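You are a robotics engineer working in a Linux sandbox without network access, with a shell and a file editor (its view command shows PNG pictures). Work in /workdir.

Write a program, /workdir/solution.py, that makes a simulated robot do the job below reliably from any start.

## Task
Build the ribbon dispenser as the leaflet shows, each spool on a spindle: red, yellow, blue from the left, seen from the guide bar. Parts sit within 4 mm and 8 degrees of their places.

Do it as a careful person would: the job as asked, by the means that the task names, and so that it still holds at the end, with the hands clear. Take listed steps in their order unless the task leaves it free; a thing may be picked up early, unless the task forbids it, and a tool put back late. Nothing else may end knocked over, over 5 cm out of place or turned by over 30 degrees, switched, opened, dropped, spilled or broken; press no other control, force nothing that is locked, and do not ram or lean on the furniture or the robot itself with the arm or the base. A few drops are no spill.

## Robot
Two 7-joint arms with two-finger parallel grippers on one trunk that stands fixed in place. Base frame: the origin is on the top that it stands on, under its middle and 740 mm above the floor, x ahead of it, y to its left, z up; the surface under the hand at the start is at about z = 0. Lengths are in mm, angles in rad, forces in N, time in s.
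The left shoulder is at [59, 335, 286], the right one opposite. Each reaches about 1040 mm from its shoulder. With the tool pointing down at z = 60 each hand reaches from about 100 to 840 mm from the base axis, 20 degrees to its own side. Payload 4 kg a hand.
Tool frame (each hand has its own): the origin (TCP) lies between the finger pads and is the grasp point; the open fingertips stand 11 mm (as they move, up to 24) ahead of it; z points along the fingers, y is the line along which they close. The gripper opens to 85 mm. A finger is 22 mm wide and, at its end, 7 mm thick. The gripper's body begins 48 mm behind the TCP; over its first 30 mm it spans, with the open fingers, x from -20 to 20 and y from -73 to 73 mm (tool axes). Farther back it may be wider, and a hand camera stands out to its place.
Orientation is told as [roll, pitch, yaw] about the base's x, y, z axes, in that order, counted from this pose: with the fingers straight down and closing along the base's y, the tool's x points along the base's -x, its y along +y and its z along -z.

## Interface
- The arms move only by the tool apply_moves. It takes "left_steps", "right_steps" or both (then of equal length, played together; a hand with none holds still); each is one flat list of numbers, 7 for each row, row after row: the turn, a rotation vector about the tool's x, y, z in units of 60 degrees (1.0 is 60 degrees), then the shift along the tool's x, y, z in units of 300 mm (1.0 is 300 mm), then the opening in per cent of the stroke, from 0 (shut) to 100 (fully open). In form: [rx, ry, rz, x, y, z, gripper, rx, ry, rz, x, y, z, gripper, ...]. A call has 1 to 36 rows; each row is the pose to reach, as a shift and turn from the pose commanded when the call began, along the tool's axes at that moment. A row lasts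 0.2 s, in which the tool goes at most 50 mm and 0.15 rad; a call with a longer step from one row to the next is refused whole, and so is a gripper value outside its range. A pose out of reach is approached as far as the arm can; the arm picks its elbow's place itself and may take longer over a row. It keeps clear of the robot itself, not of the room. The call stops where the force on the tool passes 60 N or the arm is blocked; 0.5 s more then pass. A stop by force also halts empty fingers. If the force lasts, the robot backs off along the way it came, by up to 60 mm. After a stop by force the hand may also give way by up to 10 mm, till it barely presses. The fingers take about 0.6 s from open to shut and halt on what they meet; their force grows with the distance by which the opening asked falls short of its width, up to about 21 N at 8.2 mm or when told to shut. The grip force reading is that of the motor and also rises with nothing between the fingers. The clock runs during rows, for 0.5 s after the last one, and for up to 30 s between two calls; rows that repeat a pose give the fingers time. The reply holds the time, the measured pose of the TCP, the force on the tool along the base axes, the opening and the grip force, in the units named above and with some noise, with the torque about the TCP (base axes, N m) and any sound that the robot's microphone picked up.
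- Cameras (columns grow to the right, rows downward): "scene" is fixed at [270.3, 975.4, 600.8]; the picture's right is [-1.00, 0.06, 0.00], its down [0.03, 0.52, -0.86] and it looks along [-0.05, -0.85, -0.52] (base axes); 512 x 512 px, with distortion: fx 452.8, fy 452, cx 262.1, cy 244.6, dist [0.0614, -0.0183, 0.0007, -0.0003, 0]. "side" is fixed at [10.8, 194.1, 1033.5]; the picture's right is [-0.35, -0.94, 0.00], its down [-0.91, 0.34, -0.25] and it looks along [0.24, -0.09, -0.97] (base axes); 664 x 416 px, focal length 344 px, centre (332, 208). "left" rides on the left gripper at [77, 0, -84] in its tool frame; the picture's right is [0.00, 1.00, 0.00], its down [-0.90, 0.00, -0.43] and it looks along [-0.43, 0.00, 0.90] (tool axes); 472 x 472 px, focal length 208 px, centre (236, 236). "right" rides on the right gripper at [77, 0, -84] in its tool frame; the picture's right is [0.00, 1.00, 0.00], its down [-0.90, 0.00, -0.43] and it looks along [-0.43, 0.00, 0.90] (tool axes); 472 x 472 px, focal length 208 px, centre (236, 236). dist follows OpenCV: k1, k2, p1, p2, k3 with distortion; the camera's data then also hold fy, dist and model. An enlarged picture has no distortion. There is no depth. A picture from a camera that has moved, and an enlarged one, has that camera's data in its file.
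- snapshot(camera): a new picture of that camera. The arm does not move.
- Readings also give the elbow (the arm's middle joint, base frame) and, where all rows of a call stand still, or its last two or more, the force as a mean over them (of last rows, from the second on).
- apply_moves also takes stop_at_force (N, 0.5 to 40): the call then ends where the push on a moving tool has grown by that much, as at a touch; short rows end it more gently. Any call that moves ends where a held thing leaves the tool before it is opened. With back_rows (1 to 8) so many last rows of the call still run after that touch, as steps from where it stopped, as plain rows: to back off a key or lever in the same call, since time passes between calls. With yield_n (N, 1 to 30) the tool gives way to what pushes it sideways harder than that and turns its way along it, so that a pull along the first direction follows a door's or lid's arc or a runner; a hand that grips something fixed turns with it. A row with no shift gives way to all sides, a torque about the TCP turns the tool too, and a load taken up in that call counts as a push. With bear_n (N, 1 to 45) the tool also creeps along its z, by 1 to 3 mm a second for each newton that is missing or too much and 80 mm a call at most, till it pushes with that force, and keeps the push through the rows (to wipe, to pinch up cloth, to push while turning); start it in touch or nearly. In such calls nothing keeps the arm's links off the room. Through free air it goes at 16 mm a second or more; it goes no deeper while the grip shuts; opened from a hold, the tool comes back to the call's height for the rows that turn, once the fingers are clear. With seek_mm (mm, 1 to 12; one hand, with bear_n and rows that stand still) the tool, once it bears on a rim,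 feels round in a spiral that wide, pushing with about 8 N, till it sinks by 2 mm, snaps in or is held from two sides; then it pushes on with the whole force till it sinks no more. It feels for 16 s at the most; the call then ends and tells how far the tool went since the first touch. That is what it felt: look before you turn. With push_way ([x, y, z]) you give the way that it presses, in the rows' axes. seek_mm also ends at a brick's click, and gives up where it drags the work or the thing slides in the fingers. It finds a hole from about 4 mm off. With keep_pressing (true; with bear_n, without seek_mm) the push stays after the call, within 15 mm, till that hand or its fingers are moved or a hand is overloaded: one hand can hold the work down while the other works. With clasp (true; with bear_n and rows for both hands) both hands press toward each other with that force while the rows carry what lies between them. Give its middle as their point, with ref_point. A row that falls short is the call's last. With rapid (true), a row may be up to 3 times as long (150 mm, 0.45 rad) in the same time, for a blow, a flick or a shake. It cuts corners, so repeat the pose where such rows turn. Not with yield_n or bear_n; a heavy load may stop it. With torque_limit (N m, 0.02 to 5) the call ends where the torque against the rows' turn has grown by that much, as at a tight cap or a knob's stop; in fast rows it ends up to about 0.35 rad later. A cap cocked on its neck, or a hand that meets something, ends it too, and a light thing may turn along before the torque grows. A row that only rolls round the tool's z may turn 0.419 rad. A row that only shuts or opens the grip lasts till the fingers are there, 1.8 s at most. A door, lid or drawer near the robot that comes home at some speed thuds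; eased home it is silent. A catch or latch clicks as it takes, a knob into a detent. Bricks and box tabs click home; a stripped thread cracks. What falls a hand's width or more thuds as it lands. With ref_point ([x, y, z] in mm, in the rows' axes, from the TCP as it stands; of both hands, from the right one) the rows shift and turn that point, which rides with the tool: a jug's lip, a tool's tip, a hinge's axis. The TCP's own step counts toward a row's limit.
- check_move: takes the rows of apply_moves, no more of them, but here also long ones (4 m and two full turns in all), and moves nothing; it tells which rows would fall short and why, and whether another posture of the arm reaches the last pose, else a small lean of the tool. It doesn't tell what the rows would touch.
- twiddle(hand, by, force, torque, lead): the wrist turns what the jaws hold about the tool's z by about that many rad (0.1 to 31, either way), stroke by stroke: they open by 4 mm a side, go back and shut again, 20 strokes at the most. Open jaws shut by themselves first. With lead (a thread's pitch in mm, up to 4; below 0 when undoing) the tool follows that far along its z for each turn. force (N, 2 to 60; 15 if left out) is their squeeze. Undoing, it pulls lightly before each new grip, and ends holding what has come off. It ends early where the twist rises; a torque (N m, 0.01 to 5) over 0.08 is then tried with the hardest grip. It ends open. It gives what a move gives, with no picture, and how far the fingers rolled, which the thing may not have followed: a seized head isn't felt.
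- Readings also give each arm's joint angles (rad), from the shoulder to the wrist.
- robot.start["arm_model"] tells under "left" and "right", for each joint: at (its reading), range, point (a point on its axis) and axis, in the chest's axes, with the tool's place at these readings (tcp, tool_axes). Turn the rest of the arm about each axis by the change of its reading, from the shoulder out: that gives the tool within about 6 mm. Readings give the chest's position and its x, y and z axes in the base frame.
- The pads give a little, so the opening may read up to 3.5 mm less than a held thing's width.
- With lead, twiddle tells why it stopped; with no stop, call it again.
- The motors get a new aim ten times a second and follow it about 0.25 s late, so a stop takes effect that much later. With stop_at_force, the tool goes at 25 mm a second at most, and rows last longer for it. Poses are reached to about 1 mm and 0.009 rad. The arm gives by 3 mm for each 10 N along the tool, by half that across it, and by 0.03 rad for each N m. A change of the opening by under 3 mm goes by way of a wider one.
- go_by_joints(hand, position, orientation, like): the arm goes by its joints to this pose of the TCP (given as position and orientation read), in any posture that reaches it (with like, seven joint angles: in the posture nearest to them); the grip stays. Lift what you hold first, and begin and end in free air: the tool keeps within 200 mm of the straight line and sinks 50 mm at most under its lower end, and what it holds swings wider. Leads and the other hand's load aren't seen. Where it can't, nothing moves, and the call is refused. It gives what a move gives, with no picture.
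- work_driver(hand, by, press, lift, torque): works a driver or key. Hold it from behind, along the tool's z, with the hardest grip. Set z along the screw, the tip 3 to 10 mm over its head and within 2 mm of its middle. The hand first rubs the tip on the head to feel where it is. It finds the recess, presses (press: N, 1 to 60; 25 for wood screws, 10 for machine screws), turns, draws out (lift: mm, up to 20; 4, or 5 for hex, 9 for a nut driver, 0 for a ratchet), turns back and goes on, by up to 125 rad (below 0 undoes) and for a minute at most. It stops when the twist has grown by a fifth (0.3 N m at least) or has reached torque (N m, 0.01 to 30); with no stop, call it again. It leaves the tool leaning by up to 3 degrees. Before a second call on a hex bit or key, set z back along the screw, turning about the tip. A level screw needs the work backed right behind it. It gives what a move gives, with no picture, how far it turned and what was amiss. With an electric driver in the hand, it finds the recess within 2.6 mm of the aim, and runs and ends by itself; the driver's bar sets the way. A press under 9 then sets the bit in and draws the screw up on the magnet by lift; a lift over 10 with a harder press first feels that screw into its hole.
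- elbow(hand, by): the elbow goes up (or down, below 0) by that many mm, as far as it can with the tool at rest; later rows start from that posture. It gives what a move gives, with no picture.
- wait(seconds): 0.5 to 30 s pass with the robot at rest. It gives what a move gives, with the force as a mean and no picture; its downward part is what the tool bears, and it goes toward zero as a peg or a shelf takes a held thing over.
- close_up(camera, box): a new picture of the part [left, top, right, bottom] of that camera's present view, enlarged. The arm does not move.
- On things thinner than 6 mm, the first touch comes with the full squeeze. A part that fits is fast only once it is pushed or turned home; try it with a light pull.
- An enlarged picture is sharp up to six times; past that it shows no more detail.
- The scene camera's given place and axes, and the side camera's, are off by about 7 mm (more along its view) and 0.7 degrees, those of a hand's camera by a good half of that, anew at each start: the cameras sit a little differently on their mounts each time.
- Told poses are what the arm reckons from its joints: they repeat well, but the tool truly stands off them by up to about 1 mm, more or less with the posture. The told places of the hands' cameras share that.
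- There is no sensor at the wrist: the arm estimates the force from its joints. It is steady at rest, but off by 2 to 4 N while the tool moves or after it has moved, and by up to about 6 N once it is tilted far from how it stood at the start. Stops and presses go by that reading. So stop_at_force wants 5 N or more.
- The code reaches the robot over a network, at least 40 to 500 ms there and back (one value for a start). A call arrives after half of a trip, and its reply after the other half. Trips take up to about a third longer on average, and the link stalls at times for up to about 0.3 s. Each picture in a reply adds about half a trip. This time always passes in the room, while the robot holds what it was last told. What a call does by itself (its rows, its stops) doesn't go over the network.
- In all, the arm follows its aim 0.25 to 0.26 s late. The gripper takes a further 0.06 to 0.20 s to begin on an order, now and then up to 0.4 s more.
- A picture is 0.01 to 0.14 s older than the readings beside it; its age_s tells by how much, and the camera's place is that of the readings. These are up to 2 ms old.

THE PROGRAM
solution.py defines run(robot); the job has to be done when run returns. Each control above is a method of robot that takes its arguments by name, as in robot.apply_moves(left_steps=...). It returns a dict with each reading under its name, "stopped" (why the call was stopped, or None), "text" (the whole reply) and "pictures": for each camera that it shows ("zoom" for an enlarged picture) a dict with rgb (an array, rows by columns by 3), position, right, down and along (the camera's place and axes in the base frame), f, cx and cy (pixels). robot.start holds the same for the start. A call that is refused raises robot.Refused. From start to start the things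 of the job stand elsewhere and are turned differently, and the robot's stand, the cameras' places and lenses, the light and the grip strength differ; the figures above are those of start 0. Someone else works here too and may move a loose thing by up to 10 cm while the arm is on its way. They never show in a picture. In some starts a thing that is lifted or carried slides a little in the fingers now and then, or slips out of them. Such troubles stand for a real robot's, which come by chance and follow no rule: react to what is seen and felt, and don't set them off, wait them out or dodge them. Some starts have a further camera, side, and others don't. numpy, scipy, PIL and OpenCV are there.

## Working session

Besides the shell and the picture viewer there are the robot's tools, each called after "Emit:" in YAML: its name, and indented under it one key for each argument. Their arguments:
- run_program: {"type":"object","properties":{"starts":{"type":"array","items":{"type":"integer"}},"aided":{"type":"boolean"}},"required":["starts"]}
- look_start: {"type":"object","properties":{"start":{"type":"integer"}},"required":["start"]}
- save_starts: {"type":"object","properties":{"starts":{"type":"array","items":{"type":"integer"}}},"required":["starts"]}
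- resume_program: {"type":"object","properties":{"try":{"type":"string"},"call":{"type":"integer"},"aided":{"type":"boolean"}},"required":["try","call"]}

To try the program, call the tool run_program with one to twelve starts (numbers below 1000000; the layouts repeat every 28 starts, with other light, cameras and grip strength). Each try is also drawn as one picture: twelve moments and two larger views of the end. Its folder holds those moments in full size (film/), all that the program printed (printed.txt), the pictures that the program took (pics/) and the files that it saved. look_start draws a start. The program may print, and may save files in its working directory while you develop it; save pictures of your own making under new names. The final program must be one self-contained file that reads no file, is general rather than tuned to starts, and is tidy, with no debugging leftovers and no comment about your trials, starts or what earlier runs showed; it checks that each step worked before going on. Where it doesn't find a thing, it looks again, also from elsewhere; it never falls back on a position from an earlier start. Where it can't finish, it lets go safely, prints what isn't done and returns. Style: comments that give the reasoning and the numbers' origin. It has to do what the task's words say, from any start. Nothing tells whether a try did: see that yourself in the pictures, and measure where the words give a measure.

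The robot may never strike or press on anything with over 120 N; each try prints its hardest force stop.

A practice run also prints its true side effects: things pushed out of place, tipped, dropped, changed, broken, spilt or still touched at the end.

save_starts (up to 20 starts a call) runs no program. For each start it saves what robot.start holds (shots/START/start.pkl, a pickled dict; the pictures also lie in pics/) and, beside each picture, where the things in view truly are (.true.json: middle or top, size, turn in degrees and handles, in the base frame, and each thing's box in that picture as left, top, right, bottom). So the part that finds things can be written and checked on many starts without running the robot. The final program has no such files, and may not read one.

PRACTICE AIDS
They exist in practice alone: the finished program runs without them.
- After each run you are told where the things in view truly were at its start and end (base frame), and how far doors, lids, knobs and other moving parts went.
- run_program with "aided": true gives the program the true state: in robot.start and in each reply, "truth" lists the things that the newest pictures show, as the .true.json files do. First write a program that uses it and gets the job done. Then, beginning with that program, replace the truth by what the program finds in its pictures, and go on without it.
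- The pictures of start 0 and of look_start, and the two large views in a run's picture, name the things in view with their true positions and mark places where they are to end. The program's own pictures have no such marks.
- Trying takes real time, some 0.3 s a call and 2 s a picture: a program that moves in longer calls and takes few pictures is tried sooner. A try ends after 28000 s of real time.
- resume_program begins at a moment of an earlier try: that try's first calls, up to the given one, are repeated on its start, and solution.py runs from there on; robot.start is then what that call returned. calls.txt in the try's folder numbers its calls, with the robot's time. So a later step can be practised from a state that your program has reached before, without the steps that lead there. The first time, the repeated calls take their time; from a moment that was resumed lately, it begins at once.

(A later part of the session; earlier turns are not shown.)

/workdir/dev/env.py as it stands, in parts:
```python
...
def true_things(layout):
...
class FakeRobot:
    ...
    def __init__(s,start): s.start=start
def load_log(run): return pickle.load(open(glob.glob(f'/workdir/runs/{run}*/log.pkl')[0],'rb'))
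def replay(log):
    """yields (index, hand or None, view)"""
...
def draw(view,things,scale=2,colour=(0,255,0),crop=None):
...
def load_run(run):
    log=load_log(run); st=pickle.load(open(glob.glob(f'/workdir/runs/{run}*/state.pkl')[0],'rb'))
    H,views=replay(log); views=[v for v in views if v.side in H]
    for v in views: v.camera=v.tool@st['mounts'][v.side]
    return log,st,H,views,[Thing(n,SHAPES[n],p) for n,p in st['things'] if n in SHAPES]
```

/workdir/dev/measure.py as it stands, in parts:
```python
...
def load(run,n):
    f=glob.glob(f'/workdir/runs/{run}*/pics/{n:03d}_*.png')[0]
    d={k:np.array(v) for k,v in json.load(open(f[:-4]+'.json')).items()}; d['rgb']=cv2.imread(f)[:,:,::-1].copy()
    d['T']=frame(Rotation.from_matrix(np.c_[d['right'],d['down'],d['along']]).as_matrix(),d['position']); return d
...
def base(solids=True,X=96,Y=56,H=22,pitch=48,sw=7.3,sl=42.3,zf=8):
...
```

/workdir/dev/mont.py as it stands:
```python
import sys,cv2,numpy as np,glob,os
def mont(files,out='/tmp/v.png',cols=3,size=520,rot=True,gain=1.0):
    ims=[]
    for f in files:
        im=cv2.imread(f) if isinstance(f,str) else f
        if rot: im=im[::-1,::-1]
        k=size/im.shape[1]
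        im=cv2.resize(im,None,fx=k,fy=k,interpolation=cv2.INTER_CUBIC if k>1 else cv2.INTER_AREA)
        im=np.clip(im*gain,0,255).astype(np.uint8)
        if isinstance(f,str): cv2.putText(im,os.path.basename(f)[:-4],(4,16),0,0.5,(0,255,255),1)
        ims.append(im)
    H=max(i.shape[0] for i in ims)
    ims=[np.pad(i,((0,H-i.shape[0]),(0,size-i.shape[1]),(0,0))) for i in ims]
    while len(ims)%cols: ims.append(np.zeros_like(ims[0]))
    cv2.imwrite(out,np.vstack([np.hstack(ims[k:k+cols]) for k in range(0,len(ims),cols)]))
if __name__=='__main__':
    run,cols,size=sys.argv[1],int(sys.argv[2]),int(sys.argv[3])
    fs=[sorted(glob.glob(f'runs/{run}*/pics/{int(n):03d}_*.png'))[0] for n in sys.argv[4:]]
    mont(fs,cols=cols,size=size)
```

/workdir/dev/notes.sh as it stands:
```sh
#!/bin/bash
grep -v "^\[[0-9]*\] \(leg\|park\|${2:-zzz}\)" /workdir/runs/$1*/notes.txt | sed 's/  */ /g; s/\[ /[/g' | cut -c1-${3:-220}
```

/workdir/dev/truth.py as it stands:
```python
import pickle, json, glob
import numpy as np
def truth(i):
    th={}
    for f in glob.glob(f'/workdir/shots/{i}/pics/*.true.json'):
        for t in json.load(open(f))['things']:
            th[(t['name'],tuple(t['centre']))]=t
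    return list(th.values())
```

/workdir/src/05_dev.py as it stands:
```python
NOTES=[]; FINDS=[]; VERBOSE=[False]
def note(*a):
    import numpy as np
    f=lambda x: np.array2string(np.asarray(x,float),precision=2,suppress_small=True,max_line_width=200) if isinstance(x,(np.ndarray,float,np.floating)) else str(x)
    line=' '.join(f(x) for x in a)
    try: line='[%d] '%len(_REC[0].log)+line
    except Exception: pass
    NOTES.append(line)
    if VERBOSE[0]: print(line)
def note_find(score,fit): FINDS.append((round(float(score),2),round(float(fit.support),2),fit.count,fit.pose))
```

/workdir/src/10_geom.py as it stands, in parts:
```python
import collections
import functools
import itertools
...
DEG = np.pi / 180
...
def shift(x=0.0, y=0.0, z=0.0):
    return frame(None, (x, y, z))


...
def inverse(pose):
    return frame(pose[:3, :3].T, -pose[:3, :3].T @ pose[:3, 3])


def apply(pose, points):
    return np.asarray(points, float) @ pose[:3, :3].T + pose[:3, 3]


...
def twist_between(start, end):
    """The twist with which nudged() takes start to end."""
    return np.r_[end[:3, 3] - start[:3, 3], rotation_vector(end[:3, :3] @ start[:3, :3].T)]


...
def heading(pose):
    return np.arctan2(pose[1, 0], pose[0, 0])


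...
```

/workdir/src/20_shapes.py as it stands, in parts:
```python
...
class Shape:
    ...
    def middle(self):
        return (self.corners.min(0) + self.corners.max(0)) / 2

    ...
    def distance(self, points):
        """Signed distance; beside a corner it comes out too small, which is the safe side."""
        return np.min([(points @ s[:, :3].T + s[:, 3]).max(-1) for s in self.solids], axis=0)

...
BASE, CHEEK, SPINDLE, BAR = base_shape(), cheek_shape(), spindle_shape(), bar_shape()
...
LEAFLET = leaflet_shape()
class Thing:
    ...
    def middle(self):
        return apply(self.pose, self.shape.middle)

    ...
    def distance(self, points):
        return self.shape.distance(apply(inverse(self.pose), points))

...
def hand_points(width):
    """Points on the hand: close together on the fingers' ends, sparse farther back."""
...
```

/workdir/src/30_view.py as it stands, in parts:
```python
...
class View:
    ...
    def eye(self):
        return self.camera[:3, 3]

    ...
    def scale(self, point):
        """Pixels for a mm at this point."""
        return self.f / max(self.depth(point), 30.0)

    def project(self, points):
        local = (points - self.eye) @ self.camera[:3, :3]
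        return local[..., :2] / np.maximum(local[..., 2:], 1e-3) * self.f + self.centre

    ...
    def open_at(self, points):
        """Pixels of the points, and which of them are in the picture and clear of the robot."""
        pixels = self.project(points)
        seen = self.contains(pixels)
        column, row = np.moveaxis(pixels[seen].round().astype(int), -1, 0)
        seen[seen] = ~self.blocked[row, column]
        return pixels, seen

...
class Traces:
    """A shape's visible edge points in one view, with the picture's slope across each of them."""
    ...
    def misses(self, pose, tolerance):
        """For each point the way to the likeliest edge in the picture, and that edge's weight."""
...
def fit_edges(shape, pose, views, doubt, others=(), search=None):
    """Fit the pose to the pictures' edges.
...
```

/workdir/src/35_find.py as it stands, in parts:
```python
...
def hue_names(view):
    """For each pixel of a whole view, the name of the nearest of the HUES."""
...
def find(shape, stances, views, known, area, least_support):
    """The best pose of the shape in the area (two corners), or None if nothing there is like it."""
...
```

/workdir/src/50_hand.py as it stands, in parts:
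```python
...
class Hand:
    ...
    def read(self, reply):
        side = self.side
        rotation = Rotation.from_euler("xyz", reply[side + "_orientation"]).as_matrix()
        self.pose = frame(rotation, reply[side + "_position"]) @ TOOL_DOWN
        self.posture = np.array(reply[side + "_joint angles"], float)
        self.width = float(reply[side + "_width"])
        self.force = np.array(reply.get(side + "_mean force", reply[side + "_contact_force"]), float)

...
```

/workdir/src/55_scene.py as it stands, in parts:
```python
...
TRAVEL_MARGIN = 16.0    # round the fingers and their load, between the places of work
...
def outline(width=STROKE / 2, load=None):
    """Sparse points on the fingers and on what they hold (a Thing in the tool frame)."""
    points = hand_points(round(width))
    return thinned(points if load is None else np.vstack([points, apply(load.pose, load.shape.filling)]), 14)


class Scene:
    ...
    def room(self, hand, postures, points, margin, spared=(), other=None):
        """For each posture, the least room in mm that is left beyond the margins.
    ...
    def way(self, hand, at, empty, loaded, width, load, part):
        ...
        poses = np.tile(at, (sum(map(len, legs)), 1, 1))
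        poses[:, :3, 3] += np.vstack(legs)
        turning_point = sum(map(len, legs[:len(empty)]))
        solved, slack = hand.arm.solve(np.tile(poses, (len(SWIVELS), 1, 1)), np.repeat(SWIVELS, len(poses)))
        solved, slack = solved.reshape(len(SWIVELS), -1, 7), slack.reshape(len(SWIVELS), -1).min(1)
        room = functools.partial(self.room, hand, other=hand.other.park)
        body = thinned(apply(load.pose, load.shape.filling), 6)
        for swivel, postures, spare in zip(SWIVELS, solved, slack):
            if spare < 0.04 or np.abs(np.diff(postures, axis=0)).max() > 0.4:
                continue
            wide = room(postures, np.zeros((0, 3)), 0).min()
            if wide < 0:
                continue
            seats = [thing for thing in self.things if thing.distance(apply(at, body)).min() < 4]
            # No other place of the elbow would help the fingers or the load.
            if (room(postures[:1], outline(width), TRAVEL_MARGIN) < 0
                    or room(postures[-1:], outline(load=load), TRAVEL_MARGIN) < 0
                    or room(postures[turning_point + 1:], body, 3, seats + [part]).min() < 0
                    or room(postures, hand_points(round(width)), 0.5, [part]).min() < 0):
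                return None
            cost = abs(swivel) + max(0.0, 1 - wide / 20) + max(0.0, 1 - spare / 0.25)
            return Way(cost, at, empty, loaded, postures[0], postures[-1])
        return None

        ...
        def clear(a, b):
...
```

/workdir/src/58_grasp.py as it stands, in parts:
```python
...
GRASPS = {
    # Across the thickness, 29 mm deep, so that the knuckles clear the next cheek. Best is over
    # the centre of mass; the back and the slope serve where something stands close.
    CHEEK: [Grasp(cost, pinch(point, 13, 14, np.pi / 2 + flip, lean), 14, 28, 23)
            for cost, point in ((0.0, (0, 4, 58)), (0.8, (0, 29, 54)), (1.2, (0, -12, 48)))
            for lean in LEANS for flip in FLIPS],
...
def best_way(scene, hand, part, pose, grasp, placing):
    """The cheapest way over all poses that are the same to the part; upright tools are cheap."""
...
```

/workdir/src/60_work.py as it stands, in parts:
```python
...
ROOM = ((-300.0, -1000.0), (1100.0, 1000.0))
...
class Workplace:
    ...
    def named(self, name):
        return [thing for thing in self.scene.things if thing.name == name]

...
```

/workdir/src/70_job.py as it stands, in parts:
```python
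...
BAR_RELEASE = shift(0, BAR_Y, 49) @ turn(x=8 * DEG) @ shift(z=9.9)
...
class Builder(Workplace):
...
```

```bash
cd /workdir; python3 - <<'E'
exec(open('/workdir/dev/env.py').read())
for run in ('014_start6','014_start92'):
    log=load_log(run)
    for i,(m,k,r) in enumerate(log[:16]):
        if 'right_position' in r and (i==0 or 'right_steps' in k or k.get('hand')=='right'):
            print(run,i,m,len(k.get('right_steps',[]))//7,np.array(k.get('right_steps',[0]*7)[-7:]),r['right_position'],r['right_joint angles'],r['right_elbow'],r.get('stopped') and r['stopped'][:50])
for s in range(28):
    st=pickle.load(open(f'shots/{s}/start.pkl','rb'))
    print(s,np.array(st['left_joint angles']),st['left_position'],'|',np.array(st['right_joint angles']),st['right_position'])
E
python3 dev/mont.py 014_start92 3 500 0 2>/dev/null; ls runs/014_start92 runs/014_start92/film runs/014_start92/pics | head -40
```

```text
014_start6 0 start 0 [0 0 0 0 0 0 0] [433.3, -153.3, 306.2] [-0.065, 0.335, -0.7, 1.541, 0.222, 1.344, 2.482] [194.0, -345.8, 684.0] None
014_start6 8 apply_moves 1 [  0.     0.     0.    -0.    -0.    -0.08 100.  ] [433.3, -153.4, 330.4] [-0.066, 0.321, -0.705, 1.478, 0.211, 1.417, 2.494] [188.0, -345.0, 686.0] None
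014_start6 9 apply_moves 5 [ -0.     0.    -0.38   0.     0.     0.   100.  ] [433.7, -153.2, 329.6] [-0.12, 0.342, -0.792, 1.478, 0.244, 1.422, 2.857] [194.8, -353.9, 684.0] None
014_start6 11 apply_moves 23 [  0.     0.    -2.73   0.     0.     0.   100.  ] [433.3, -154.6, 331.1] [-0.353, 0.545, -1.33, 1.471, 0.538, 1.538, 3.074] [256.1, -413.0, 649.0] stopped in row 5 (right hand): the arm was blocked
014_start6 13 apply_moves 10 [ -0.    -0.     1.06   0.     0.     0.   100.  ] [433.2, -154.2, 331.3] [-0.257, 0.415, -1.054, 1.475, 0.372, 1.461, 2.117] [217.0, -380.0, 673.0] None
014_start6 15 go_by_joints 0 [0 0 0 0 0 0 0] [346.8, -224.1, 664.6] [0.332, -0.096, -0.012, 0.813, -0.003, 1.957, 2.105] [23.9, -348.2, 705.1] None
014_start92 0 start 0 [0 0 0 0 0 0 0] [478.7, -257.4, 336.5] [-0.407, 0.389, -0.86, 1.419, 0.293, 1.466, 2.693] [199.0, -397.9, 677.1] None
014_start92 8 apply_moves 1 [  0.   0.   0.   0.   0.   0. 100.] [478.7, -257.4, 336.5] [-0.407, 0.389, -0.86, 1.419, 0.293, 1.466, 2.693] [199.0, -397.9, 677.1] None
014_start92 9 apply_moves 7 [  0.     0.    -0.57   0.     0.     0.   100.  ] [477.2, -252.5, 340.8] [-0.45, 0.407, -0.963, 1.417, 0.34, 1.48, 3.044] [201.8, -408.0, 673.9] stopped in row 5 (right hand): the arm was blocked
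014_start92 11 apply_moves 24 [  0.     0.    -2.91   0.     0.     0.   100.  ] [477.3, -250.8, 342.2] [-0.452, 0.407, -0.976, 1.417, 0.346, 1.48, 3.056] [201.8, -408.0, 673.9] stopped in row 2 (right hand): the arm was blocked
014_start92 13 apply_moves 11 [  0.    -0.     1.08   0.     0.     0.   100.  ] [477.3, -252.2, 340.8] [-0.302, 0.337, -0.703, 1.424, 0.232, 1.447, 2.033] [187.0, -377.0, 684.2] None
014_start92 15 go_by_joints 0 [0 0 0 0 0 0 0] [346.1, -223.9, 665.5] [0.34, -0.099, -0.009, 0.819, 0.0, 1.953, 2.032] [22.1, -349.0, 704.0] None
0 [-0.27  0.08  0.36  1.64 -0.03  1.43 -2.52] [347.5, 521.9, 351.3] | [ 0.87  0.43 -0.    1.28  0.    1.44  2.27] [373.5, 41.6, 317.6]
1 [ 0.13  0.25  0.61  1.75 -0.15  1.2  -2.62] [423.2, 463.0, 267.9] | [ 0.89  0.52 -0.02  1.44  0.01  1.18  2.24] [371.6, 60.8, 221.0]
2 [ 0.67  0.82 -0.03  0.56  0.03  1.75  2.46] [540.2, -58.2, 319.7] | [ 0.02  0.09  0.49  1.68 -0.04  1.38 -2.67] [378.8, -470.8, 335.1]
3 [-0.71  0.53 -1.58  1.62  0.53  1.54  2.25] [401.6, 224.7, 335.6] | [ 0.    0.37 -0.64  1.57  0.23  1.28  2.46] [437.8, -140.9, 280.6]
4 [-0.2   0.22  0.5   1.59 -0.11  1.36 -2.43] [388.4, 549.6, 320.0] | [ 0.88  0.43  0.02  1.31 -0.01  1.4   2.28] [373.6, 41.7, 305.6]
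5 [-0.38  0.4   0.42  1.37 -0.16  1.4  -2.35] [435.1, 613.5, 307.5] | [ 0.87  0.43  0.02  1.3  -0.01  1.42  2.28] [373.6, 40.2, 310.6]
6 [-0.65  0.49 -1.41  1.73  0.49  1.36  2.29] [404.5, 219.4, 287.3] | [-0.07  0.34 -0.7   1.54  0.22  1.34  2.48] [433.3, -153.3, 306.2]
7 [ 0.4   0.48 -0.35  1.38  0.16  1.32  2.4 ] [457.1, 50.1, 273.6] | [ 0.71  0.47  1.14  1.63 -0.44  1.32 -2.64] [484.4, -349.1, 270.0]
8 [-0.13  0.47 -0.59  1.54  0.27  1.22  2.63] [500.4, 211.2, 245.2] | [ 0.01  0.36 -0.67  1.46  0.22  1.4   2.46] [439.8, -134.6, 319.5]
9 [ 0.27  0.24  0.77  1.66 -0.17  1.31 -2.61] [427.4, 458.4, 303.0] | [ 0.86  0.41  0.02  1.32 -0.01  1.42  2.3 ] [375.1, 28.0, 315.5]
10 [ 0.18  0.24  0.7   1.74 -0.16  1.22 -2.58] [415.6, 469.6, 276.2] | [0.83 0.38 0.   1.25 0.   1.51 2.31] [375.6, 18.0, 347.6]
11 [ 0.03  0.3   0.57  1.64 -0.17  1.26 -2.57] [441.2, 488.2, 279.2] | [ 0.83  0.39  0.01  1.42 -0.01  1.33  2.33] [375.4, 12.2, 289.2]
12 [ 0.68  0.61  1.26  1.6  -0.59  1.37 -2.5 ] [505.9, 362.8, 252.4] | [ 0.01  0.34 -0.64  1.51  0.21  1.36  2.48] [436.8, -142.0, 308.2]
13 [ 0.08  0.26  0.5   1.46 -0.12  1.46 -2.72] [458.1, 447.1, 346.3] | [ 0.74  0.36 -0.06  1.54  0.02  1.25  2.35] [375.3, -18.1, 270.8]
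14 [ 0.35  0.23  0.94  1.67 -0.19  1.33 -2.52] [410.3, 474.4, 310.2] | [ 0.92  0.48  0.    1.17 -0.    1.49  2.23] [369.1, 73.5, 325.3]
15 [-0.28  0.47  0.46  1.45 -0.21  1.27 -2.39] [468.1, 588.1, 254.9] | [ 0.82  0.39 -0.    1.44  0.    1.32  2.32] [376.0, 9.1, 287.7]
16 [ 0.95  0.47  0.06  1.1  -0.03  1.57  2.25] [369.3, -71.0, 351.2] | [-0.54  0.36  0.22  1.61 -0.09  1.17 -2.37] [398.8, -610.2, 246.7]
17 [-0.09  0.55  0.67  1.32 -0.34  1.38 -2.4 ] [513.5, 561.1, 272.9] | [ 0.82  0.39  0.    1.42 -0.    1.34  2.32] [375.9, 10.8, 294.2]
18 [ 0.03  0.31 -0.59  1.41  0.17  1.48  2.53] [435.8, 147.3, 349.2] | [-0.17  0.31 -0.78  1.56  0.22  1.36  2.52] [425.8, -173.1, 314.1]
19 [ 0.12  0.22  0.48  1.55 -0.1   1.4  -2.77] [446.8, 431.2, 331.4] | [0.78 0.33 0.   1.35 0.   1.47 2.36] [375.7, -13.0, 342.2]
20 [-0.45  0.43  0.3   1.49 -0.13  1.25 -2.38] [436.5, 611.8, 256.9] | [ 0.91  0.46  0.04  1.27 -0.02  1.41  2.27] [372.0, 56.1, 303.9]
21 [ 0.5   0.31  1.09  1.73 -0.29  1.28 -2.49] [424.6, 450.6, 283.1] | [ 0.87  0.41  0.03  1.27 -0.01  1.45  2.29] [374.5, 35.2, 324.3]
22 [-0.35  0.55 -0.99  1.47  0.46  1.38  2.48] [498.8, 215.9, 279.7] | [-0.14  0.36 -0.78  1.62  0.26  1.27  2.45] [430.5, -161.2, 279.6]
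23 [-0.04  0.12  0.56  1.7  -0.06  1.34 -2.54] [367.7, 508.1, 322.5] | [ 0.87  0.45  0.02  1.48 -0.01  1.21  2.3 ] [375.0, 30.6, 245.0]
24 [-0.56  0.36 -1.21  1.64  0.34  1.38  2.45] [409.1, 211.3, 314.4] | [-0.41  0.34 -1.06  1.59  0.3   1.39  2.46] [418.5, -191.3, 320.2]
25 [-0.82  0.54 -1.65  1.72  0.55  1.49  2.25] [388.2, 245.6, 316.4] | [ 0.06  0.38 -0.65  1.4   0.23  1.44  2.43] [443.8, -119.1, 327.7]
26 [-0.26  0.42  0.45  1.52 -0.19  1.24 -2.4 ] [451.9, 577.1, 254.6] | [ 0.89  0.46  0.01  1.34 -0.01  1.34  2.26] [372.9, 52.0, 281.7]
27 [ 0.14  0.52  0.53  1.42 -0.27  1.27 -2.73] [548.4, 418.6, 244.1] | [ 0.45  0.41 -0.15  1.51  0.07  1.22  2.53] [451.8, -85.5, 252.9]
runs/014_start92:
calls.txt
film
film.png
log.pkl
notes.txt
pics
printed.txt
solution.py
state.pkl

runs/014_start92/film:
00_0s.png
01_13s.png
02_33s.png
03_46s.png
04_94s.png
05_114s.png
06_132s.png
07_157s.png
08_184s.png
09_216s.png
10_261s.png
11_276s.png

runs/014_start92/pics:
000_left.json
000_left.png
000_right.json
000_right.png
000_scene.json
000_scene.png
000_side.json
000_side.png
003_left.json
003_left.png
006_left.json
006_left.png
008_left.json
008_left.png
```

```bash
cd /workdir; python3 - <<'E'
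exec(open('/workdir/dev/env.py').read())
for run in ('014_start6','014_start0'):
    log=load_log(run)
    r=FakeRobot(log[0][2]); H={s:Hand(r,s) for s in('left','right')}; print([h.arm.signs for h in H.values()])
    for i,(m,k,r) in enumerate(log[:40]):
        for s in('left','right'):
          if 'right_position' in r and (i==0 or s+'_steps' in k or k.get('hand')==s):
            print(run,i,s,m,len(k.get(s+'_steps',[]))//7,np.array(k.get(s+'_steps',[0]*7)[-7:-4])*60*DEG,r[s+'_orientation'],r[s+'_joint angles'],r.get('stopped') and r['stopped'][:50])
E
```

```text
[array([-1.,  1.,  1.,  1.,  1.,  1.,  1.]), array([ 1.,  1., -1.,  1., -1.,  1., -1.])]
014_start6 0 left start 0 [0. 0. 0.] [0.0, 0.0, 0.0] [-0.649, 0.487, -1.407, 1.726, 0.492, 1.358, 2.292] None
014_start6 0 right start 0 [0. 0. 0.] [-0.001, -0.002, -0.002] [-0.065, 0.335, -0.7, 1.541, 0.222, 1.344, 2.482] None
014_start6 1 left apply_moves 1 [0. 0. 0.] [-0.002, -0.002, 0.0] [-0.675, 0.45, -1.449, 1.621, 0.449, 1.471, 2.335] None
014_start6 2 left apply_moves 4 [ 0.    0.   -0.23] [0.002, 0.002, 0.234] [-0.656, 0.408, -1.374, 1.616, 0.401, 1.452, 2.155] None
014_start6 4 left apply_moves 18 [-0.   -0.   -2.15] [0.003, 0.0, 2.386] [-0.356, 0.202, -0.805, 1.625, 0.145, 1.379, 0.288] None
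014_start6 6 left apply_moves 20 [-0.   -0.   -2.39] [0.003, 0.0, -1.508] [-0.094, 0.154, -0.473, 1.635, 0.072, 1.367, -2.021] None
014_start6 8 right apply_moves 1 [0. 0. 0.] [0.0, -0.003, -0.002] [-0.066, 0.321, -0.705, 1.478, 0.211, 1.417, 2.494] None
014_start6 9 right apply_moves 5 [-0.    0.   -0.39] [0.0, -0.001, 0.394] [-0.12, 0.342, -0.792, 1.478, 0.244, 1.422, 2.857] None
014_start6 11 right apply_moves 23 [ 0.    0.   -2.86] [-0.01, 0.003, 0.894] [-0.353, 0.545, -1.33, 1.471, 0.538, 1.538, 3.074] stopped in row 5 (right hand): the arm was blocked
014_start6 13 right apply_moves 10 [-0.   -0.    1.11] [-0.007, -0.011, -0.225] [-0.257, 0.415, -1.054, 1.475, 0.372, 1.461, 2.117] None
014_start6 15 right go_by_joints 0 [0. 0. 0.] [0.41, -0.229, -0.738] [0.332, -0.096, -0.012, 0.813, -0.003, 1.957, 2.105] None
014_start6 16 left go_by_joints 0 [0. 0. 0.] [0.002, 0.0, -1.75] [0.714, 0.449, 0.009, 1.569, -0.003, 1.122, -2.098] None
014_start6 17 left apply_moves 3 [ 0.  0. -0.] [0.002, -0.002, -1.749] [0.714, 0.447, 0.007, 1.571, -0.003, 1.121, -2.098] None
014_start6 20 left apply_moves 17 [ 0.  -0.   2.1] [-0.003, 0.0, 2.437] [0.407, 0.497, -0.464, 1.553, 0.241, 1.148, -0.218] None
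014_start6 23 left apply_moves 19 [-0.   -0.    2.32] [-0.002, 0.002, 0.12] [0.099, 0.681, -1.056, 1.541, 0.607, 1.278, 1.784] None
014_start6 26 left go_by_joints 0 [0. 0. 0.] [-0.461, -0.094, 1.03] [0.325, -0.099, -0.016, 0.819, -0.009, 1.951, 1.789] None
014_start6 27 right go_by_joints 0 [0. 0. 0.] [-0.003, -0.002, -0.256] [0.757, 0.529, -0.044, 1.433, 0.028, 1.182, 2.079] None
014_start6 28 right apply_moves 3 [-0.    0.    0.02] [-0.001, -0.002, -0.278] [0.759, 0.529, -0.04, 1.433, 0.024, 1.182, 2.061] None
014_start6 31 right apply_moves 17 [-0.    0.   -2.06] [-0.002, -0.005, 1.656] [0.234, 1.363, -2.035, 1.419, 1.419, 2.049, 3.058] None
014_start6 34 right apply_moves 11 [-0.   -0.    1.13] [0.0, 0.0, 0.531] [0.154, 1.119, -1.665, 1.41, 1.134, 1.724, 2.053] None
014_start6 37 right go_by_joints 0 [0. 0. 0.] [0.002, 0.002, -2.184] [1.0, 0.265, -0.061, 1.705, 0.019, 1.169, -0.11] None
014_start6 38 right go_by_joints 0 [0. 0. 0.] [-0.002, 0.002, -2.019] [1.196, 0.534, -0.028, 1.548, 0.014, 1.058, -0.105] None
014_start6 39 right apply_moves 3 [-0.  0. -0.] [-0.004, 0.003, -2.019] [1.196, 0.532, -0.028, 1.55, 0.014, 1.056, -0.105] None
[array([-1.,  1.,  1.,  1.,  1.,  1.,  1.]), array([ 1.,  1., -1.,  1., -1.,  1., -1.])]
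014_start0 0 left start 0 [0. 0. 0.] [0.0, 0.0, 0.0] [-0.269, 0.077, 0.356, 1.641, -0.028, 1.429, -2.515] None
014_start0 0 right start 0 [0. 0. 0.] [0.0, 0.0, 0.001] [0.866, 0.428, -0.003, 1.276, 0.002, 1.438, 2.274] None
014_start0 1 left apply_moves 1 [0. 0. 0.] [0.0, 0.0, 0.0] [-0.269, 0.077, 0.356, 1.641, -0.028, 1.429, -2.515] None
014_start0 2 left apply_moves 5 [0.   0.   0.42] [-0.002, -0.002, -0.414] [-0.288, 0.077, 0.337, 1.639, -0.028, 1.431, -2.098] None
014_start0 4 left apply_moves 17 [0.  0.  2.1] [-0.001, -0.004, -2.515] [-0.382, 0.08, 0.23, 1.634, -0.017, 1.433, -0.014] None
014_start0 6 left apply_moves 18 [0.   0.   2.11] [0.0, 0.0, 1.656] [-0.478, 0.08, 0.126, 1.634, -0.01, 1.429, 2.091] None
014_start0 8 right apply_moves 1 [0. 0. 0.] [0.0, -0.002, 0.001] [0.864, 0.422, -0.005, 1.241, 0.003, 1.477, 2.274] None
014_start0 9 right apply_moves 4 [ 0.    0.   -0.17] [0.0, -0.002, 0.173] [0.84, 0.424, -0.047, 1.241, 0.021, 1.475, 2.431] None
014_start0 11 right apply_moves 20 [-0.   -0.   -2.43] [-0.007, 0.0, 1.637] [0.309, 1.082, -1.944, 1.225, 1.194, 2.051, 3.058] None
014_start0 13 right apply_moves 11 [0.   0.   1.13] [0.0, -0.007, 0.513] [0.246, 0.815, -1.489, 1.223, 0.834, 1.745, 2.149] None
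014_start0 15 right go_by_joints 0 [0. 0. 0.] [0.415, -0.232, -0.745] [0.351, -0.101, -0.003, 0.822, 0.003, 1.948, 2.094] None
014_start0 16 left go_by_joints 0 [0. 0. 0.] [0.002, 0.0, 0.98] [0.012, 0.094, -0.056, 2.068, 0.007, 0.981, 2.091] None
014_start0 17 left apply_moves 3 [ 0.   -0.    0.01] [0.0, 0.0, 0.971] [0.012, 0.094, -0.058, 2.07, 0.005, 0.979, 2.1] None
014_start0 20 left apply_moves 17 [-0.  -0.  -2.1] [0.002, 0.002, 3.069] [0.138, 0.089, 0.084, 2.073, -0.01, 0.977, 0.023] None
014_start0 23 left apply_moves 18 [-0.    0.   -2.12] [0.002, -0.001, -1.091] [0.267, 0.086, 0.222, 2.079, -0.024, 0.977, -2.084] None
014_start0 26 left go_by_joints 0 [0. 0. 0.] [0.416, -0.225, -0.321] [-0.686, -0.101, 0.075, 0.819, 0.017, 1.953, -2.094] None
014_start0 27 right go_by_joints 0 [0. 0. 0.] [0.002, 0.0, 0.065] [1.107, 1.018, -0.009, 0.48, 0.007, 1.642, 2.096] None
014_start0 28 right apply_moves 3 [ 0. -0.  0.] [0.002, 0.0, 0.065] [1.105, 1.018, -0.01, 0.482, 0.007, 1.641, 2.096] None
014_start0 31 right apply_moves 17 [ 0.  -0.  -2.1] [0.0, -0.005, 1.334] [0.918, 1.283, -1.803, 0.482, 1.641, 1.929, 3.054] None
014_start0 34 right apply_moves 11 [ 0.   -0.    1.13] [0.0, -0.002, 0.206] [0.925, 1.281, -1.806, 0.466, 1.649, 1.932, 1.936] None
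014_start0 37 right go_by_joints 0 [0. 0. 0.] [0.445, -0.164, -0.892] [0.267, -0.099, -0.061, 0.819, -0.016, 1.95, 1.95] None
014_start0 38 left go_by_joints 0 [0. 0. 0.] [0.0, -0.004, -1.051] [-0.014, -0.14, -0.009, 1.295, -0.003, 1.984, -2.086] None
014_start0 39 left go_by_joints 0 [0. 0. 0.] [0.005, 0.002, -0.23] [1.463, 0.438, -0.059, 1.714, 0.03, 0.995, 1.84] None
```

```bash
cd /workdir; grep "front" runs/014_start29/notes.txt; cat > /tmp/a.py <<'E'
exec(open('/workdir/dev/env.py').read())
log,st,H,views,things=load_run('014_start13')
v=[v for v in views if v.index==49][0]
g=GRASPS[CHEEK]
best=[]
for gr in g[:2]:
    pose=v.tool@inverse(gr.tool)
    tr=Traces(v,CHEEK,pose,[],6); print('faint',tr.faint,v.grain,v.f,(tr.misses(pose,2.5)[1]>0.15).mean())
    best.append(draw(v,[Thing('c',CHEEK,pose)],2))
    x,y,z=v.tool[:3,:3].T
    f=fit_edges(CHEEK,pose,[v],(1,1,1,.01,.01,.01)); print(f.support,f.count,twist_between(pose,f.pose))
    tr=Traces(v,CHEEK,f.pose,[],6); print(np.percentile(tr.slope.max(1),[10,30,50,70,90]))
cv2.imwrite('/tmp/v.png',np.hstack([b[:,250:700] for b in best]))
E
python3 /tmp/a.py
```

```text
[37] front 107.36
[37] front 108.4
faint 1.442784494161606 0.5713726878166199 476.4 0.3525641025641026
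0.42153846153846153 325 [ 0.27 -0.16 -1.06 -0.01 -0.02 -0.  ]
[ 1.23  2.24  8.61 16.76 36.4 ]
faint 1.442784494161606 0.5713726878166199 476.4 0.22406639004149378
0.47719298245614034 285 [ 1.04 -1.51  0.19 -0.01 -0.01  0.04]
[ 0.93  2.1   9.11 16.16 27.94]
```

View /tmp/v.png

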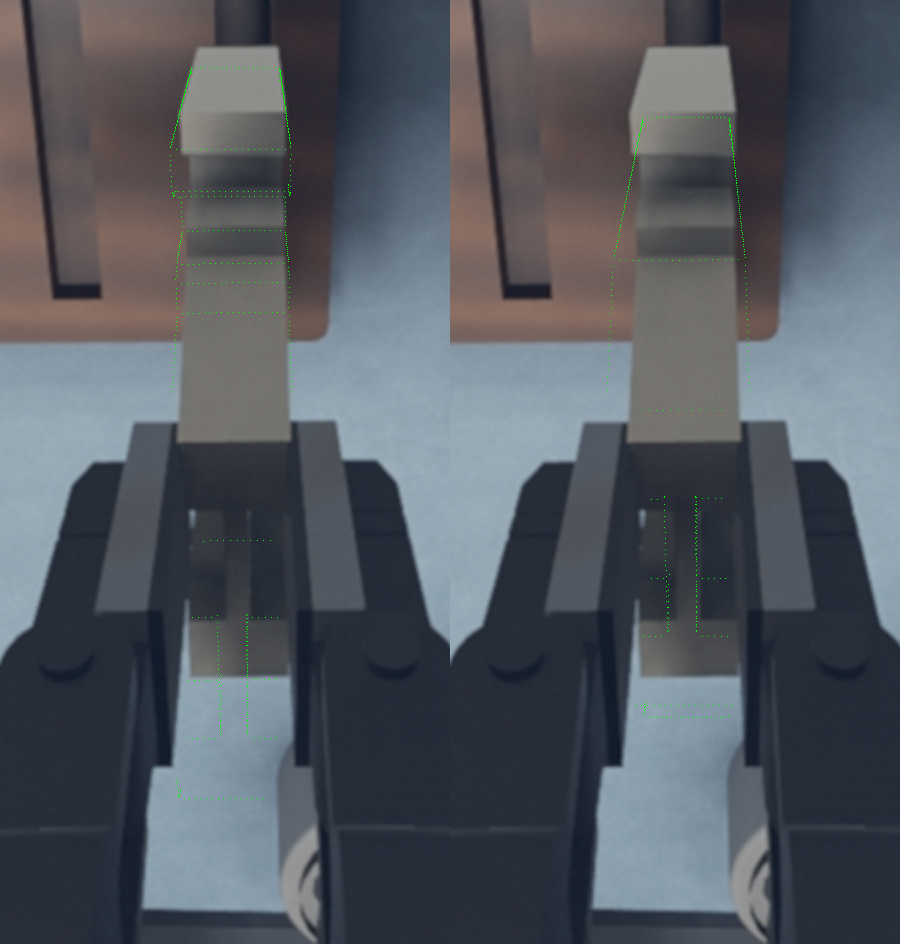

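```bash
cd /workdir; cat > /tmp/a.py <<'E'
exec(open('/workdir/dev/env.py').read())
log,st,H,views,things=load_run('014_start13')
print(log[-2][2]['right_position'])
v=[v for v in views if v.index==49][0]
gr=GRASPS[CHEEK][0]
pose=v.tool@inverse(gr.tool); print(apply(pose,CHEEK.middle),v.tool[:3,3])
for dz in range(0,24,4):
    f=fit_edges(CHEEK,shift(z=-dz)@pose,[v],(3,3,3,.05,.05,.01),search=[(0,0,3,0,0,0),np.r_[4*v.tool[:3,0],0,0,0]]); print(dz,f.support,f.count,twist_between(pose,f.pose)*(1,1,1,1e3,1e3,1e3))
for i in range(44,49): print(log[i][2]['time_s'],log[i][2]['right_position'])
E
python3 /tmp/a.py; for s in 0 6 29 63 92; do grep "load " runs/014_start$s/notes.txt | grep -v free | sed 's/  */ /g; s/\[ /[/g' | awk -F'[][]' '{split($4,a," "); if (a[1]^2+a[3]^2>1.5 || a[5]^2>900) print "'$s'", $0}' | cut -c1-120; done
```

```text
[261.7, 71.1, 245.7]
[265.56  71.99 152.17] [261.5  71.8 185.2]
0 0.4431137724550898 334 [  0.72  -0.51  -1.16 -13.82 -30.     6.27]
4 0.521875 320 [ -2.44  -0.11 -11.     5.66 -23.54   3.68]
8 0.6492307692307693 325 [  1.7   -0.51 -11.06  -2.81 -49.79   9.65]
12 0.8986013986013986 286 [ -0.03  -0.52 -19.63  -4.7   -7.23   8.57]
16 0.8961937716262975 289 [ -0.04  -0.49 -19.6   -4.25  -6.84   8.3 ]
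20 0.8961937716262975 289 [ -0.04  -0.5  -19.61  -4.3   -6.98   8.33]
101.5 [299.9, -13.7, 70.2]
102.5 [299.8, -13.7, 90.2]
104.1 [300.2, -13.6, 185.7]
115.2 [261.5, 71.9, 185.2]
116.4 [261.5, 71.8, 185.2]
6 [309] load bar 0.97 203 [-0.56 -0.18 2.28 1.92 -48.42 -0.87] [0.06 0.12 0.9 3.53 8.35 1.24]
29 [262] load spindle 0.82 246 [-0.25 -0.33 1.47 0.36 -4.26 -3.03] [0.03 0.07 0.2 3.62 9.94 1.72]
63 [100] load cheek 0.95 240 [0.32 -0.11 4.58 4.14 5.15 -5.78] [0.11 0.11 0.11 1.34 1.34 1.81]
```

```bash
cd /workdir; python3 - <<'E'
p='src/55_scene.py'; s=open(p).read()
s=s.replace("""            if spare < 0.04 or np.abs(np.diff(postures, axis=0)).max() > 0.4:
                continue
""","""            if spare < 0.04 or np.abs(np.diff(postures, axis=0)).max() > 0.4:
                WHY.append("ik")  #dev
                continue
""").replace("""            if wide < 0:
                continue
""","""            if wide < 0:
                WHY.append("arm%.0f" % wide)  #dev
                continue
""").replace("""                return None
            cost = abs(swivel)""","""                WHY.append("fingers %.1f %.1f %.1f %.1f" % (room(postures[:1], outline(width), TRAVEL_MARGIN)[0], room(postures[-1:], outline(load=load), TRAVEL_MARGIN)[0], room(postures[turning_point + 1:], body, 3, seats + [part]).min(), room(postures, hand_points(round(width)), 0.5, [part]).min()))  #dev
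                return None
            cost = abs(swivel)""")
open(p,'w').write(s)
p='src/05_dev.py'; s=open(p).read()
s=s.replace("NOTES=[];","import collections\nWHY=collections.deque(maxlen=2000); NOTES=[];")
open(p,'w').write(s)
E
cat >> dev/env.py <<'E'
def builder_from(run):
    log,st,H,views,things=load_run(run)
    b=Builder(FakeRobot(log[0][2]))
    for h in b.hands: h.mount=st['mounts'][h.side]; h.park=st['parks'][h.side]; h.posture=h.park
    b.scene.fence=st['fence']; b.scene.things=things; b.base=b.named('base')[0]
    return b
E
cat > /tmp/a.py <<'E'
exec(open('/workdir/dev/env.py').read())
b=builder_from('014_start29'); bar=b.named('bar')[0]
print([h.park[0] for h in b.hands])
for h in b.hands:
  for g in GRASPS[BAR][:5]:
    WHY.clear(); w=best_way(b.scene,h,bar,bar.pose,g,False); print(h.side,'pick',w and round(w.cost,2),'' if w else list(WHY))
    WHY.clear(); w=best_way(b.scene,h,bar,b.base.pose@BAR_RELEASE,g,True); print('   place',w and round(w.cost,2),'' if w else list(WHY))
E
python3 /tmp/a.py
```

```text
[np.float64(-0.7853981633974483), np.float64(0.3490658503988659)]
left pick None ['fingers 44.7 37.1 6.8 -2.6', 'fingers 44.7 38.0 6.8 -2.6']
   place None ['ik', 'ik', 'ik', 'ik', 'ik', 'ik', 'ik', 'ik', 'ik', 'ik', 'ik', 'ik', 'ik', 'ik']
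left pick None ['fingers 44.1 36.6 6.8 -3.1', 'fingers 44.5 37.7 6.8 -2.8']
   place None ['ik', 'ik', 'ik', 'ik', 'ik', 'ik', 'ik', 'ik', 'ik', 'ik', 'ik', 'ik', 'ik', 'ik']
left pick None ['fingers 44.1 37.4 6.8 -3.1', 'fingers 44.5 36.9 6.8 -2.8']
   place None ['ik', 'ik', 'ik', 'ik', 'ik', 'ik', 'ik', 'ik', 'ik', 'ik', 'ik', 'ik', 'ik', 'ik']
left pick None ['fingers 42.8 36.1 6.8 -3.6', 'fingers 43.9 36.9 6.8 -3.3']
   place None ['ik', 'ik', 'ik', 'ik', 'ik', 'ik', 'fingers 35.4 19.3 8.8 -0.6', 'ik', 'ik', 'ik', 'ik', 'ik', 'ik', 'ik']
left pick None ['fingers 42.8 36.1 6.8 -3.6', 'fingers 43.9 36.4 6.8 -3.3']
   place None ['ik', 'ik', 'ik', 'ik', 'ik', 'ik', 'fingers 68.4 19.3 8.8 -0.6', 'ik', 'ik', 'ik', 'ik', 'ik', 'ik', 'ik']
right pick None ['ik', 'ik', 'ik', 'ik', 'ik', 'ik', 'ik', 'ik', 'ik', 'ik', 'ik', 'ik', 'ik', 'ik']
   place 0.28 
right pick None ['ik', 'ik', 'ik', 'ik', 'ik', 'ik', 'ik', 'fingers 44.5 37.7 6.8 -2.8']
   place 0.84 
right pick None ['ik', 'ik', 'ik', 'ik', 'ik', 'ik', 'ik', 'fingers 44.5 36.9 6.8 -2.8']
   place 0.35 
right pick None ['ik', 'ik', 'ik', 'ik', 'ik', 'ik', 'ik', 'fingers 43.9 36.9 6.8 -3.3']
   place None ['fingers 30.6 19.5 9.4 -0.1', 'arm-12', 'ik', 'arm-12', 'ik', 'arm-12', 'ik', 'arm-11']
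right pick None ['ik', 'ik', 'ik', 'ik', 'ik', 'ik', 'ik', 'fingers 43.9 36.4 6.8 -3.3']
   place None ['fingers 62.3 19.5 9.4 -0.1', 'arm-23', 'arm-23', 'arm-23', 'arm-23', 'arm-23', 'arm-22', 'arm-23']
```

```bash
cd /workdir; cat > /tmp/a.py <<'E'
exec(open('/workdir/dev/env.py').read())
b=builder_from('014_start29'); bar=b.named('bar')[0]
for t in b.scene.things: print(t.name,t.pose[:3,3],round(heading(t.pose)/DEG))
g=GRASPS[BAR][0]; P=apply(bar.pose@g.tool,hand_points(24))
print([(t.name,t.distance(P).min().round(1)) for t in b.scene.things], P[:,2].min())
E
python3 /tmp/a.py; bash dev/notes.sh 014_start29 | grep "find" | cut -c1-150
```

```text
leaflet [532.59 246.08   0.34] -90
base [256.11 276.56   0.36] -64
spool rest [301.89 474.3   -0.37] 95
spindle rest [388.37 -50.51  -0.01] 105
bar [425.1  281.88   9.56] 88
red spool [245.3  324.89  67.82] -64
spindle [245.44 324.23  67.15] -63
yellow spool [266.65 281.9   67.89] -64
spindle [266.69 281.65  67.4 ] 117
blue spool [288.   238.91  67.96] -64
spindle [288.09 238.69  67.28] 116
[('leaflet', np.float64(-2.1)), ('base', np.float64(46.3)), ('spool rest', np.float64(143.4)), ('spindle rest', np.float64(264.3)), ('bar', np.float64(8.2)), ('red spool', np.float64(64.1)), ('spindle', np.float64(75.9)), ('yellow spool', np.float64(51.6)), ('spindle', np.float64(73.4)), ('blue spool', np.float64(51.6)), ('spindle', np.float64(73.6))] 13.680678669940168
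[15] find print [532.59 246.08 0.34 -90.33] [(0.85, 0.48, 630), (0.67, 0.42, 483)]
[15] find walnut [255.87 274.63 -0.46 -63.47] [(1.06, 0.71, 1210), (1.06, 0.71, 1210), (0.72, 0.47, 468)]
[37] find red [304.2 474.27 37.67 -85.54] [(0.67, 0.87, 1173), (0.67, 0.87, 1164), (0.67, 0.87, 1170)]
[37] find yellow [391.7 481.92 37.63 95.08] [(0.75, 0.91, 1222), (0.75, 0.91, 1221), (0.75, 0.91, 1222)]
[37] find blue [216.78 466.58 37.91 95.43] [(0.45, 0.91, 1093), (0.45, 0.91, 1091), (0.45, 0.9, 1095)]
[37] find beech [301.89 474.3 -0.37 95.01] [(1.01, 0.95, 2151), (1.01, 0.95, 2151), (0.84, 0.71, 2338)]
[37] find beech [388.37 -50.51 -0.01 104.88] [(0.94, 0.9, 674), (0.94, 0.89, 672), (0.86, 0.53, 532)]
[37] find brass [425.1 281.88 9.56 88.5 ] [(1.19, 0.96, 1088), (1.19, 0.95, 1088), (0.84, 0.73, 325)]
[37] find white [248.83 -74.64 0.11 -87.95] [(1.32, 0.93, 330), (1.07, 0.96, 514), (1.25, 0.61, 346)]
[37] find white [124.97 48.41 -0.09 -96.39] [(1.07, 0.96, 514), (0.95, 0.92, 169), (0.91, 0.91, 162)]
[37] find white [139.32 -119.48 0.01 -110.94] [(0.95, 0.92, 169), (0.93, 0.93, 151), (0.92, 0.7, 183)]
[37] find white [97.54 -50.97 0.24 66.13] [(0.93, 0.93, 151), (0.92, 0.7, 183), (0.78, 0.56, 215)]
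```

```bash
cd /workdir; cat > /tmp/a.py <<'E'
exec(open('/workdir/dev/env.py').read())
col={'table':(90,60,30),'white':(255,255,255),'walnut':(20,50,110),'beech':(120,170,210),'brass':(0,150,170),'yellow':(0,255,255),'red':(0,0,255),'blue':(255,0,0)}
ims=[]
log,st,H,views,things=load_run('014_start92')
sel=[(views[-1],np.array([517,76,6.])),(views[-2],np.array([517,76,6.]))]
for run,k in (('014_start0',4),('014_start63',4),('014_start29',4)):
    log,st,H,views,things=load_run(run); r=[t for t in things if t.name=='spindle rest'][0]
    vs=[v for v in views[:20] if v.f<300 and v.open_at(r.middle[None])[1][0]]
    sel.append((max(vs,key=lambda v:v.scale(r.middle)),r.middle))
for v,p in sel:
    n=hue_names(v); m=np.zeros_like(v.rgb)
    for k,c in col.items(): m[n==k]=c
    u=np.clip(v.project(p).astype(int),40,431); sl=(slice(u[1]-40,u[1]+40),slice(u[0]-40,u[0]+40))
    ims.append(np.vstack([cv2.resize(np.ascontiguousarray(a[sl]),(280,280),interpolation=i) for a,i in((v.rgb[:,:,::-1],cv2.INTER_CUBIC),(m,0))]))
cv2.imwrite('/tmp/v.png',np.hstack(ims))
E
python3 /tmp/a.py
```

```text
(no output)
```

View /tmp/v.png

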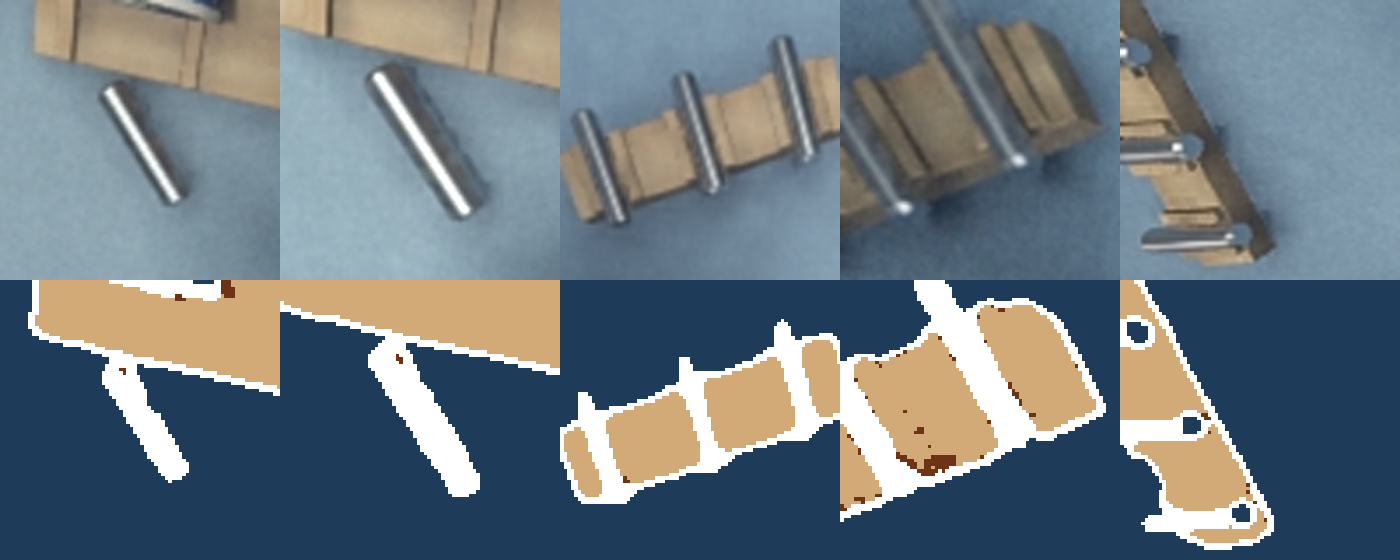

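```bash
cd /workdir; cat > /tmp/leaf.py <<'E'
exec(open('/workdir/dev/env.py').read())
VERBOSE[0]=False
import os,re
for d in sorted(glob.glob('runs/009*')+glob.glob('runs/014*')):
    log=pickle.load(open(d+'/log.pkl','rb')); H,views=replay(log[:15]); views=[v for v in views if v.side in H and v.index>0]
    lay=int(d.split('start')[1])%28; T=[t for t in true_things(lay) if t.name=='leaflet'][0]
    t0=time.time(); FINDS.clear(); p=find(LEAFLET,[np.eye(4)],views,[],ROOM,0.4)
    tw=twist_between(T.pose,p) if p is not None else None
    f=fit_edges(LEAFLET,T.pose,views,(10,10,.5,.005,.005,.03))
    print(d,lay,None if p is None else (T.pose[:3,:3].T@tw[:3],round(tw[5]/DEG,1)),sorted([f[:3] for f in FINDS],key=lambda f:-f[0]-f[1])[:2],'true',round(f.support,2),round(time.time()-t0,1))
E
python3 /tmp/leaf.py
```

```text
runs/009_start200 4 (array([-0.97,  0.42, -0.62]), np.float64(-0.0)) [(0.87, 0.71, 526), (0.65, 0.48, 348)] true 0.71 0.8
runs/009_start201 5 (array([ 3.89, -0.93,  0.84]), np.float64(-1.8)) [(0.77, 0.68, 495), (0.71, 0.48, 223)] true 0.74 0.7
runs/009_start202 6 (array([ 0.2 , -1.38,  0.53]), np.float64(-0.6)) [(0.77, 0.84, 479), (0.65, 0.5, 537)] true 0.84 0.8
runs/009_start203 7 (array([  8.23, -30.13,   0.12]), np.float64(2.5)) [(0.85, 0.53, 565), (0.64, 0.43, 432)] true 0.77 0.8
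runs/009_start204 8 (array([-0.07,  0.27,  0.56]), np.float64(0.2)) [(0.75, 0.66, 568), (0.67, 0.53, 396)] true 0.66 0.8
runs/009_start205 9 (array([ 6.13, -5.09, -0.07]), np.float64(-1.2)) [(0.84, 0.54, 578)] true 0.61 0.8
runs/009_start206 10 (array([-5.68, -0.2 ,  0.2 ]), np.float64(0.6)) [(0.94, 0.65, 732), (0.67, 0.53, 344)] true 0.64 0.9
runs/009_start207 11 (array([-0.92, -2.45,  0.55]), np.float64(0.5)) [(0.83, 0.64, 572), (0.62, 0.5, 181)] true 0.65 0.8
runs/009_start208 12 (array([ 2.28, -8.38,  0.14]), np.float64(1.6)) [(0.84, 0.6, 659), (0.66, 0.51, 480)] true 0.78 0.7
runs/009_start209 13 (array([  3.58, -10.53,   0.7 ]), np.float64(0.3)) [(0.88, 0.61, 578), (0.68, 0.55, 294)] true 0.54 0.7
runs/009_start210 14 (array([-1.68, -1.58,  1.09]), np.float64(-0.6)) [(0.81, 0.83, 490), (0.68, 0.59, 245)] true 0.83 0.7
runs/009_start211 15 (array([5.99, 2.7 , 0.75]), np.float64(0.3)) [(0.78, 0.77, 410), (0.7, 0.47, 206)] true 0.78 0.7
runs/014_start0 0 (array([-8.68, -0.44,  0.75]), np.float64(-0.1)) [(0.81, 0.86, 541), (0.66, 0.59, 348)] true 0.9 0.8
runs/014_start13 13 (array([-0.62, -2.08, -0.14]), np.float64(0.7)) [(0.87, 0.75, 610), (0.7, 0.42, 513)] true 0.71 0.7
runs/014_start29 1 (array([  9.71, -45.25,   0.34]), np.float64(0.7)) [(0.85, 0.48, 630), (0.67, 0.42, 483)] true 0.66 0.7
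runs/014_start6 6 (array([ 6.92, -4.59, -0.41]), np.float64(3.6)) [(0.78, 0.62, 523), (0.67, 0.51, 439)] true 0.77 0.8
runs/014_start63 7 (array([  3.5 , -14.83,   0.46]), np.float64(0.7)) [(0.83, 0.54, 704), (0.67, 0.42, 454)] true 0.79 0.7
runs/014_start92 8 (array([ 7.62, -0.46, -0.61]), np.float64(-0.0)) [(0.81, 0.57, 678), (0.65, 0.5, 411)] true 0.59 0.7
```

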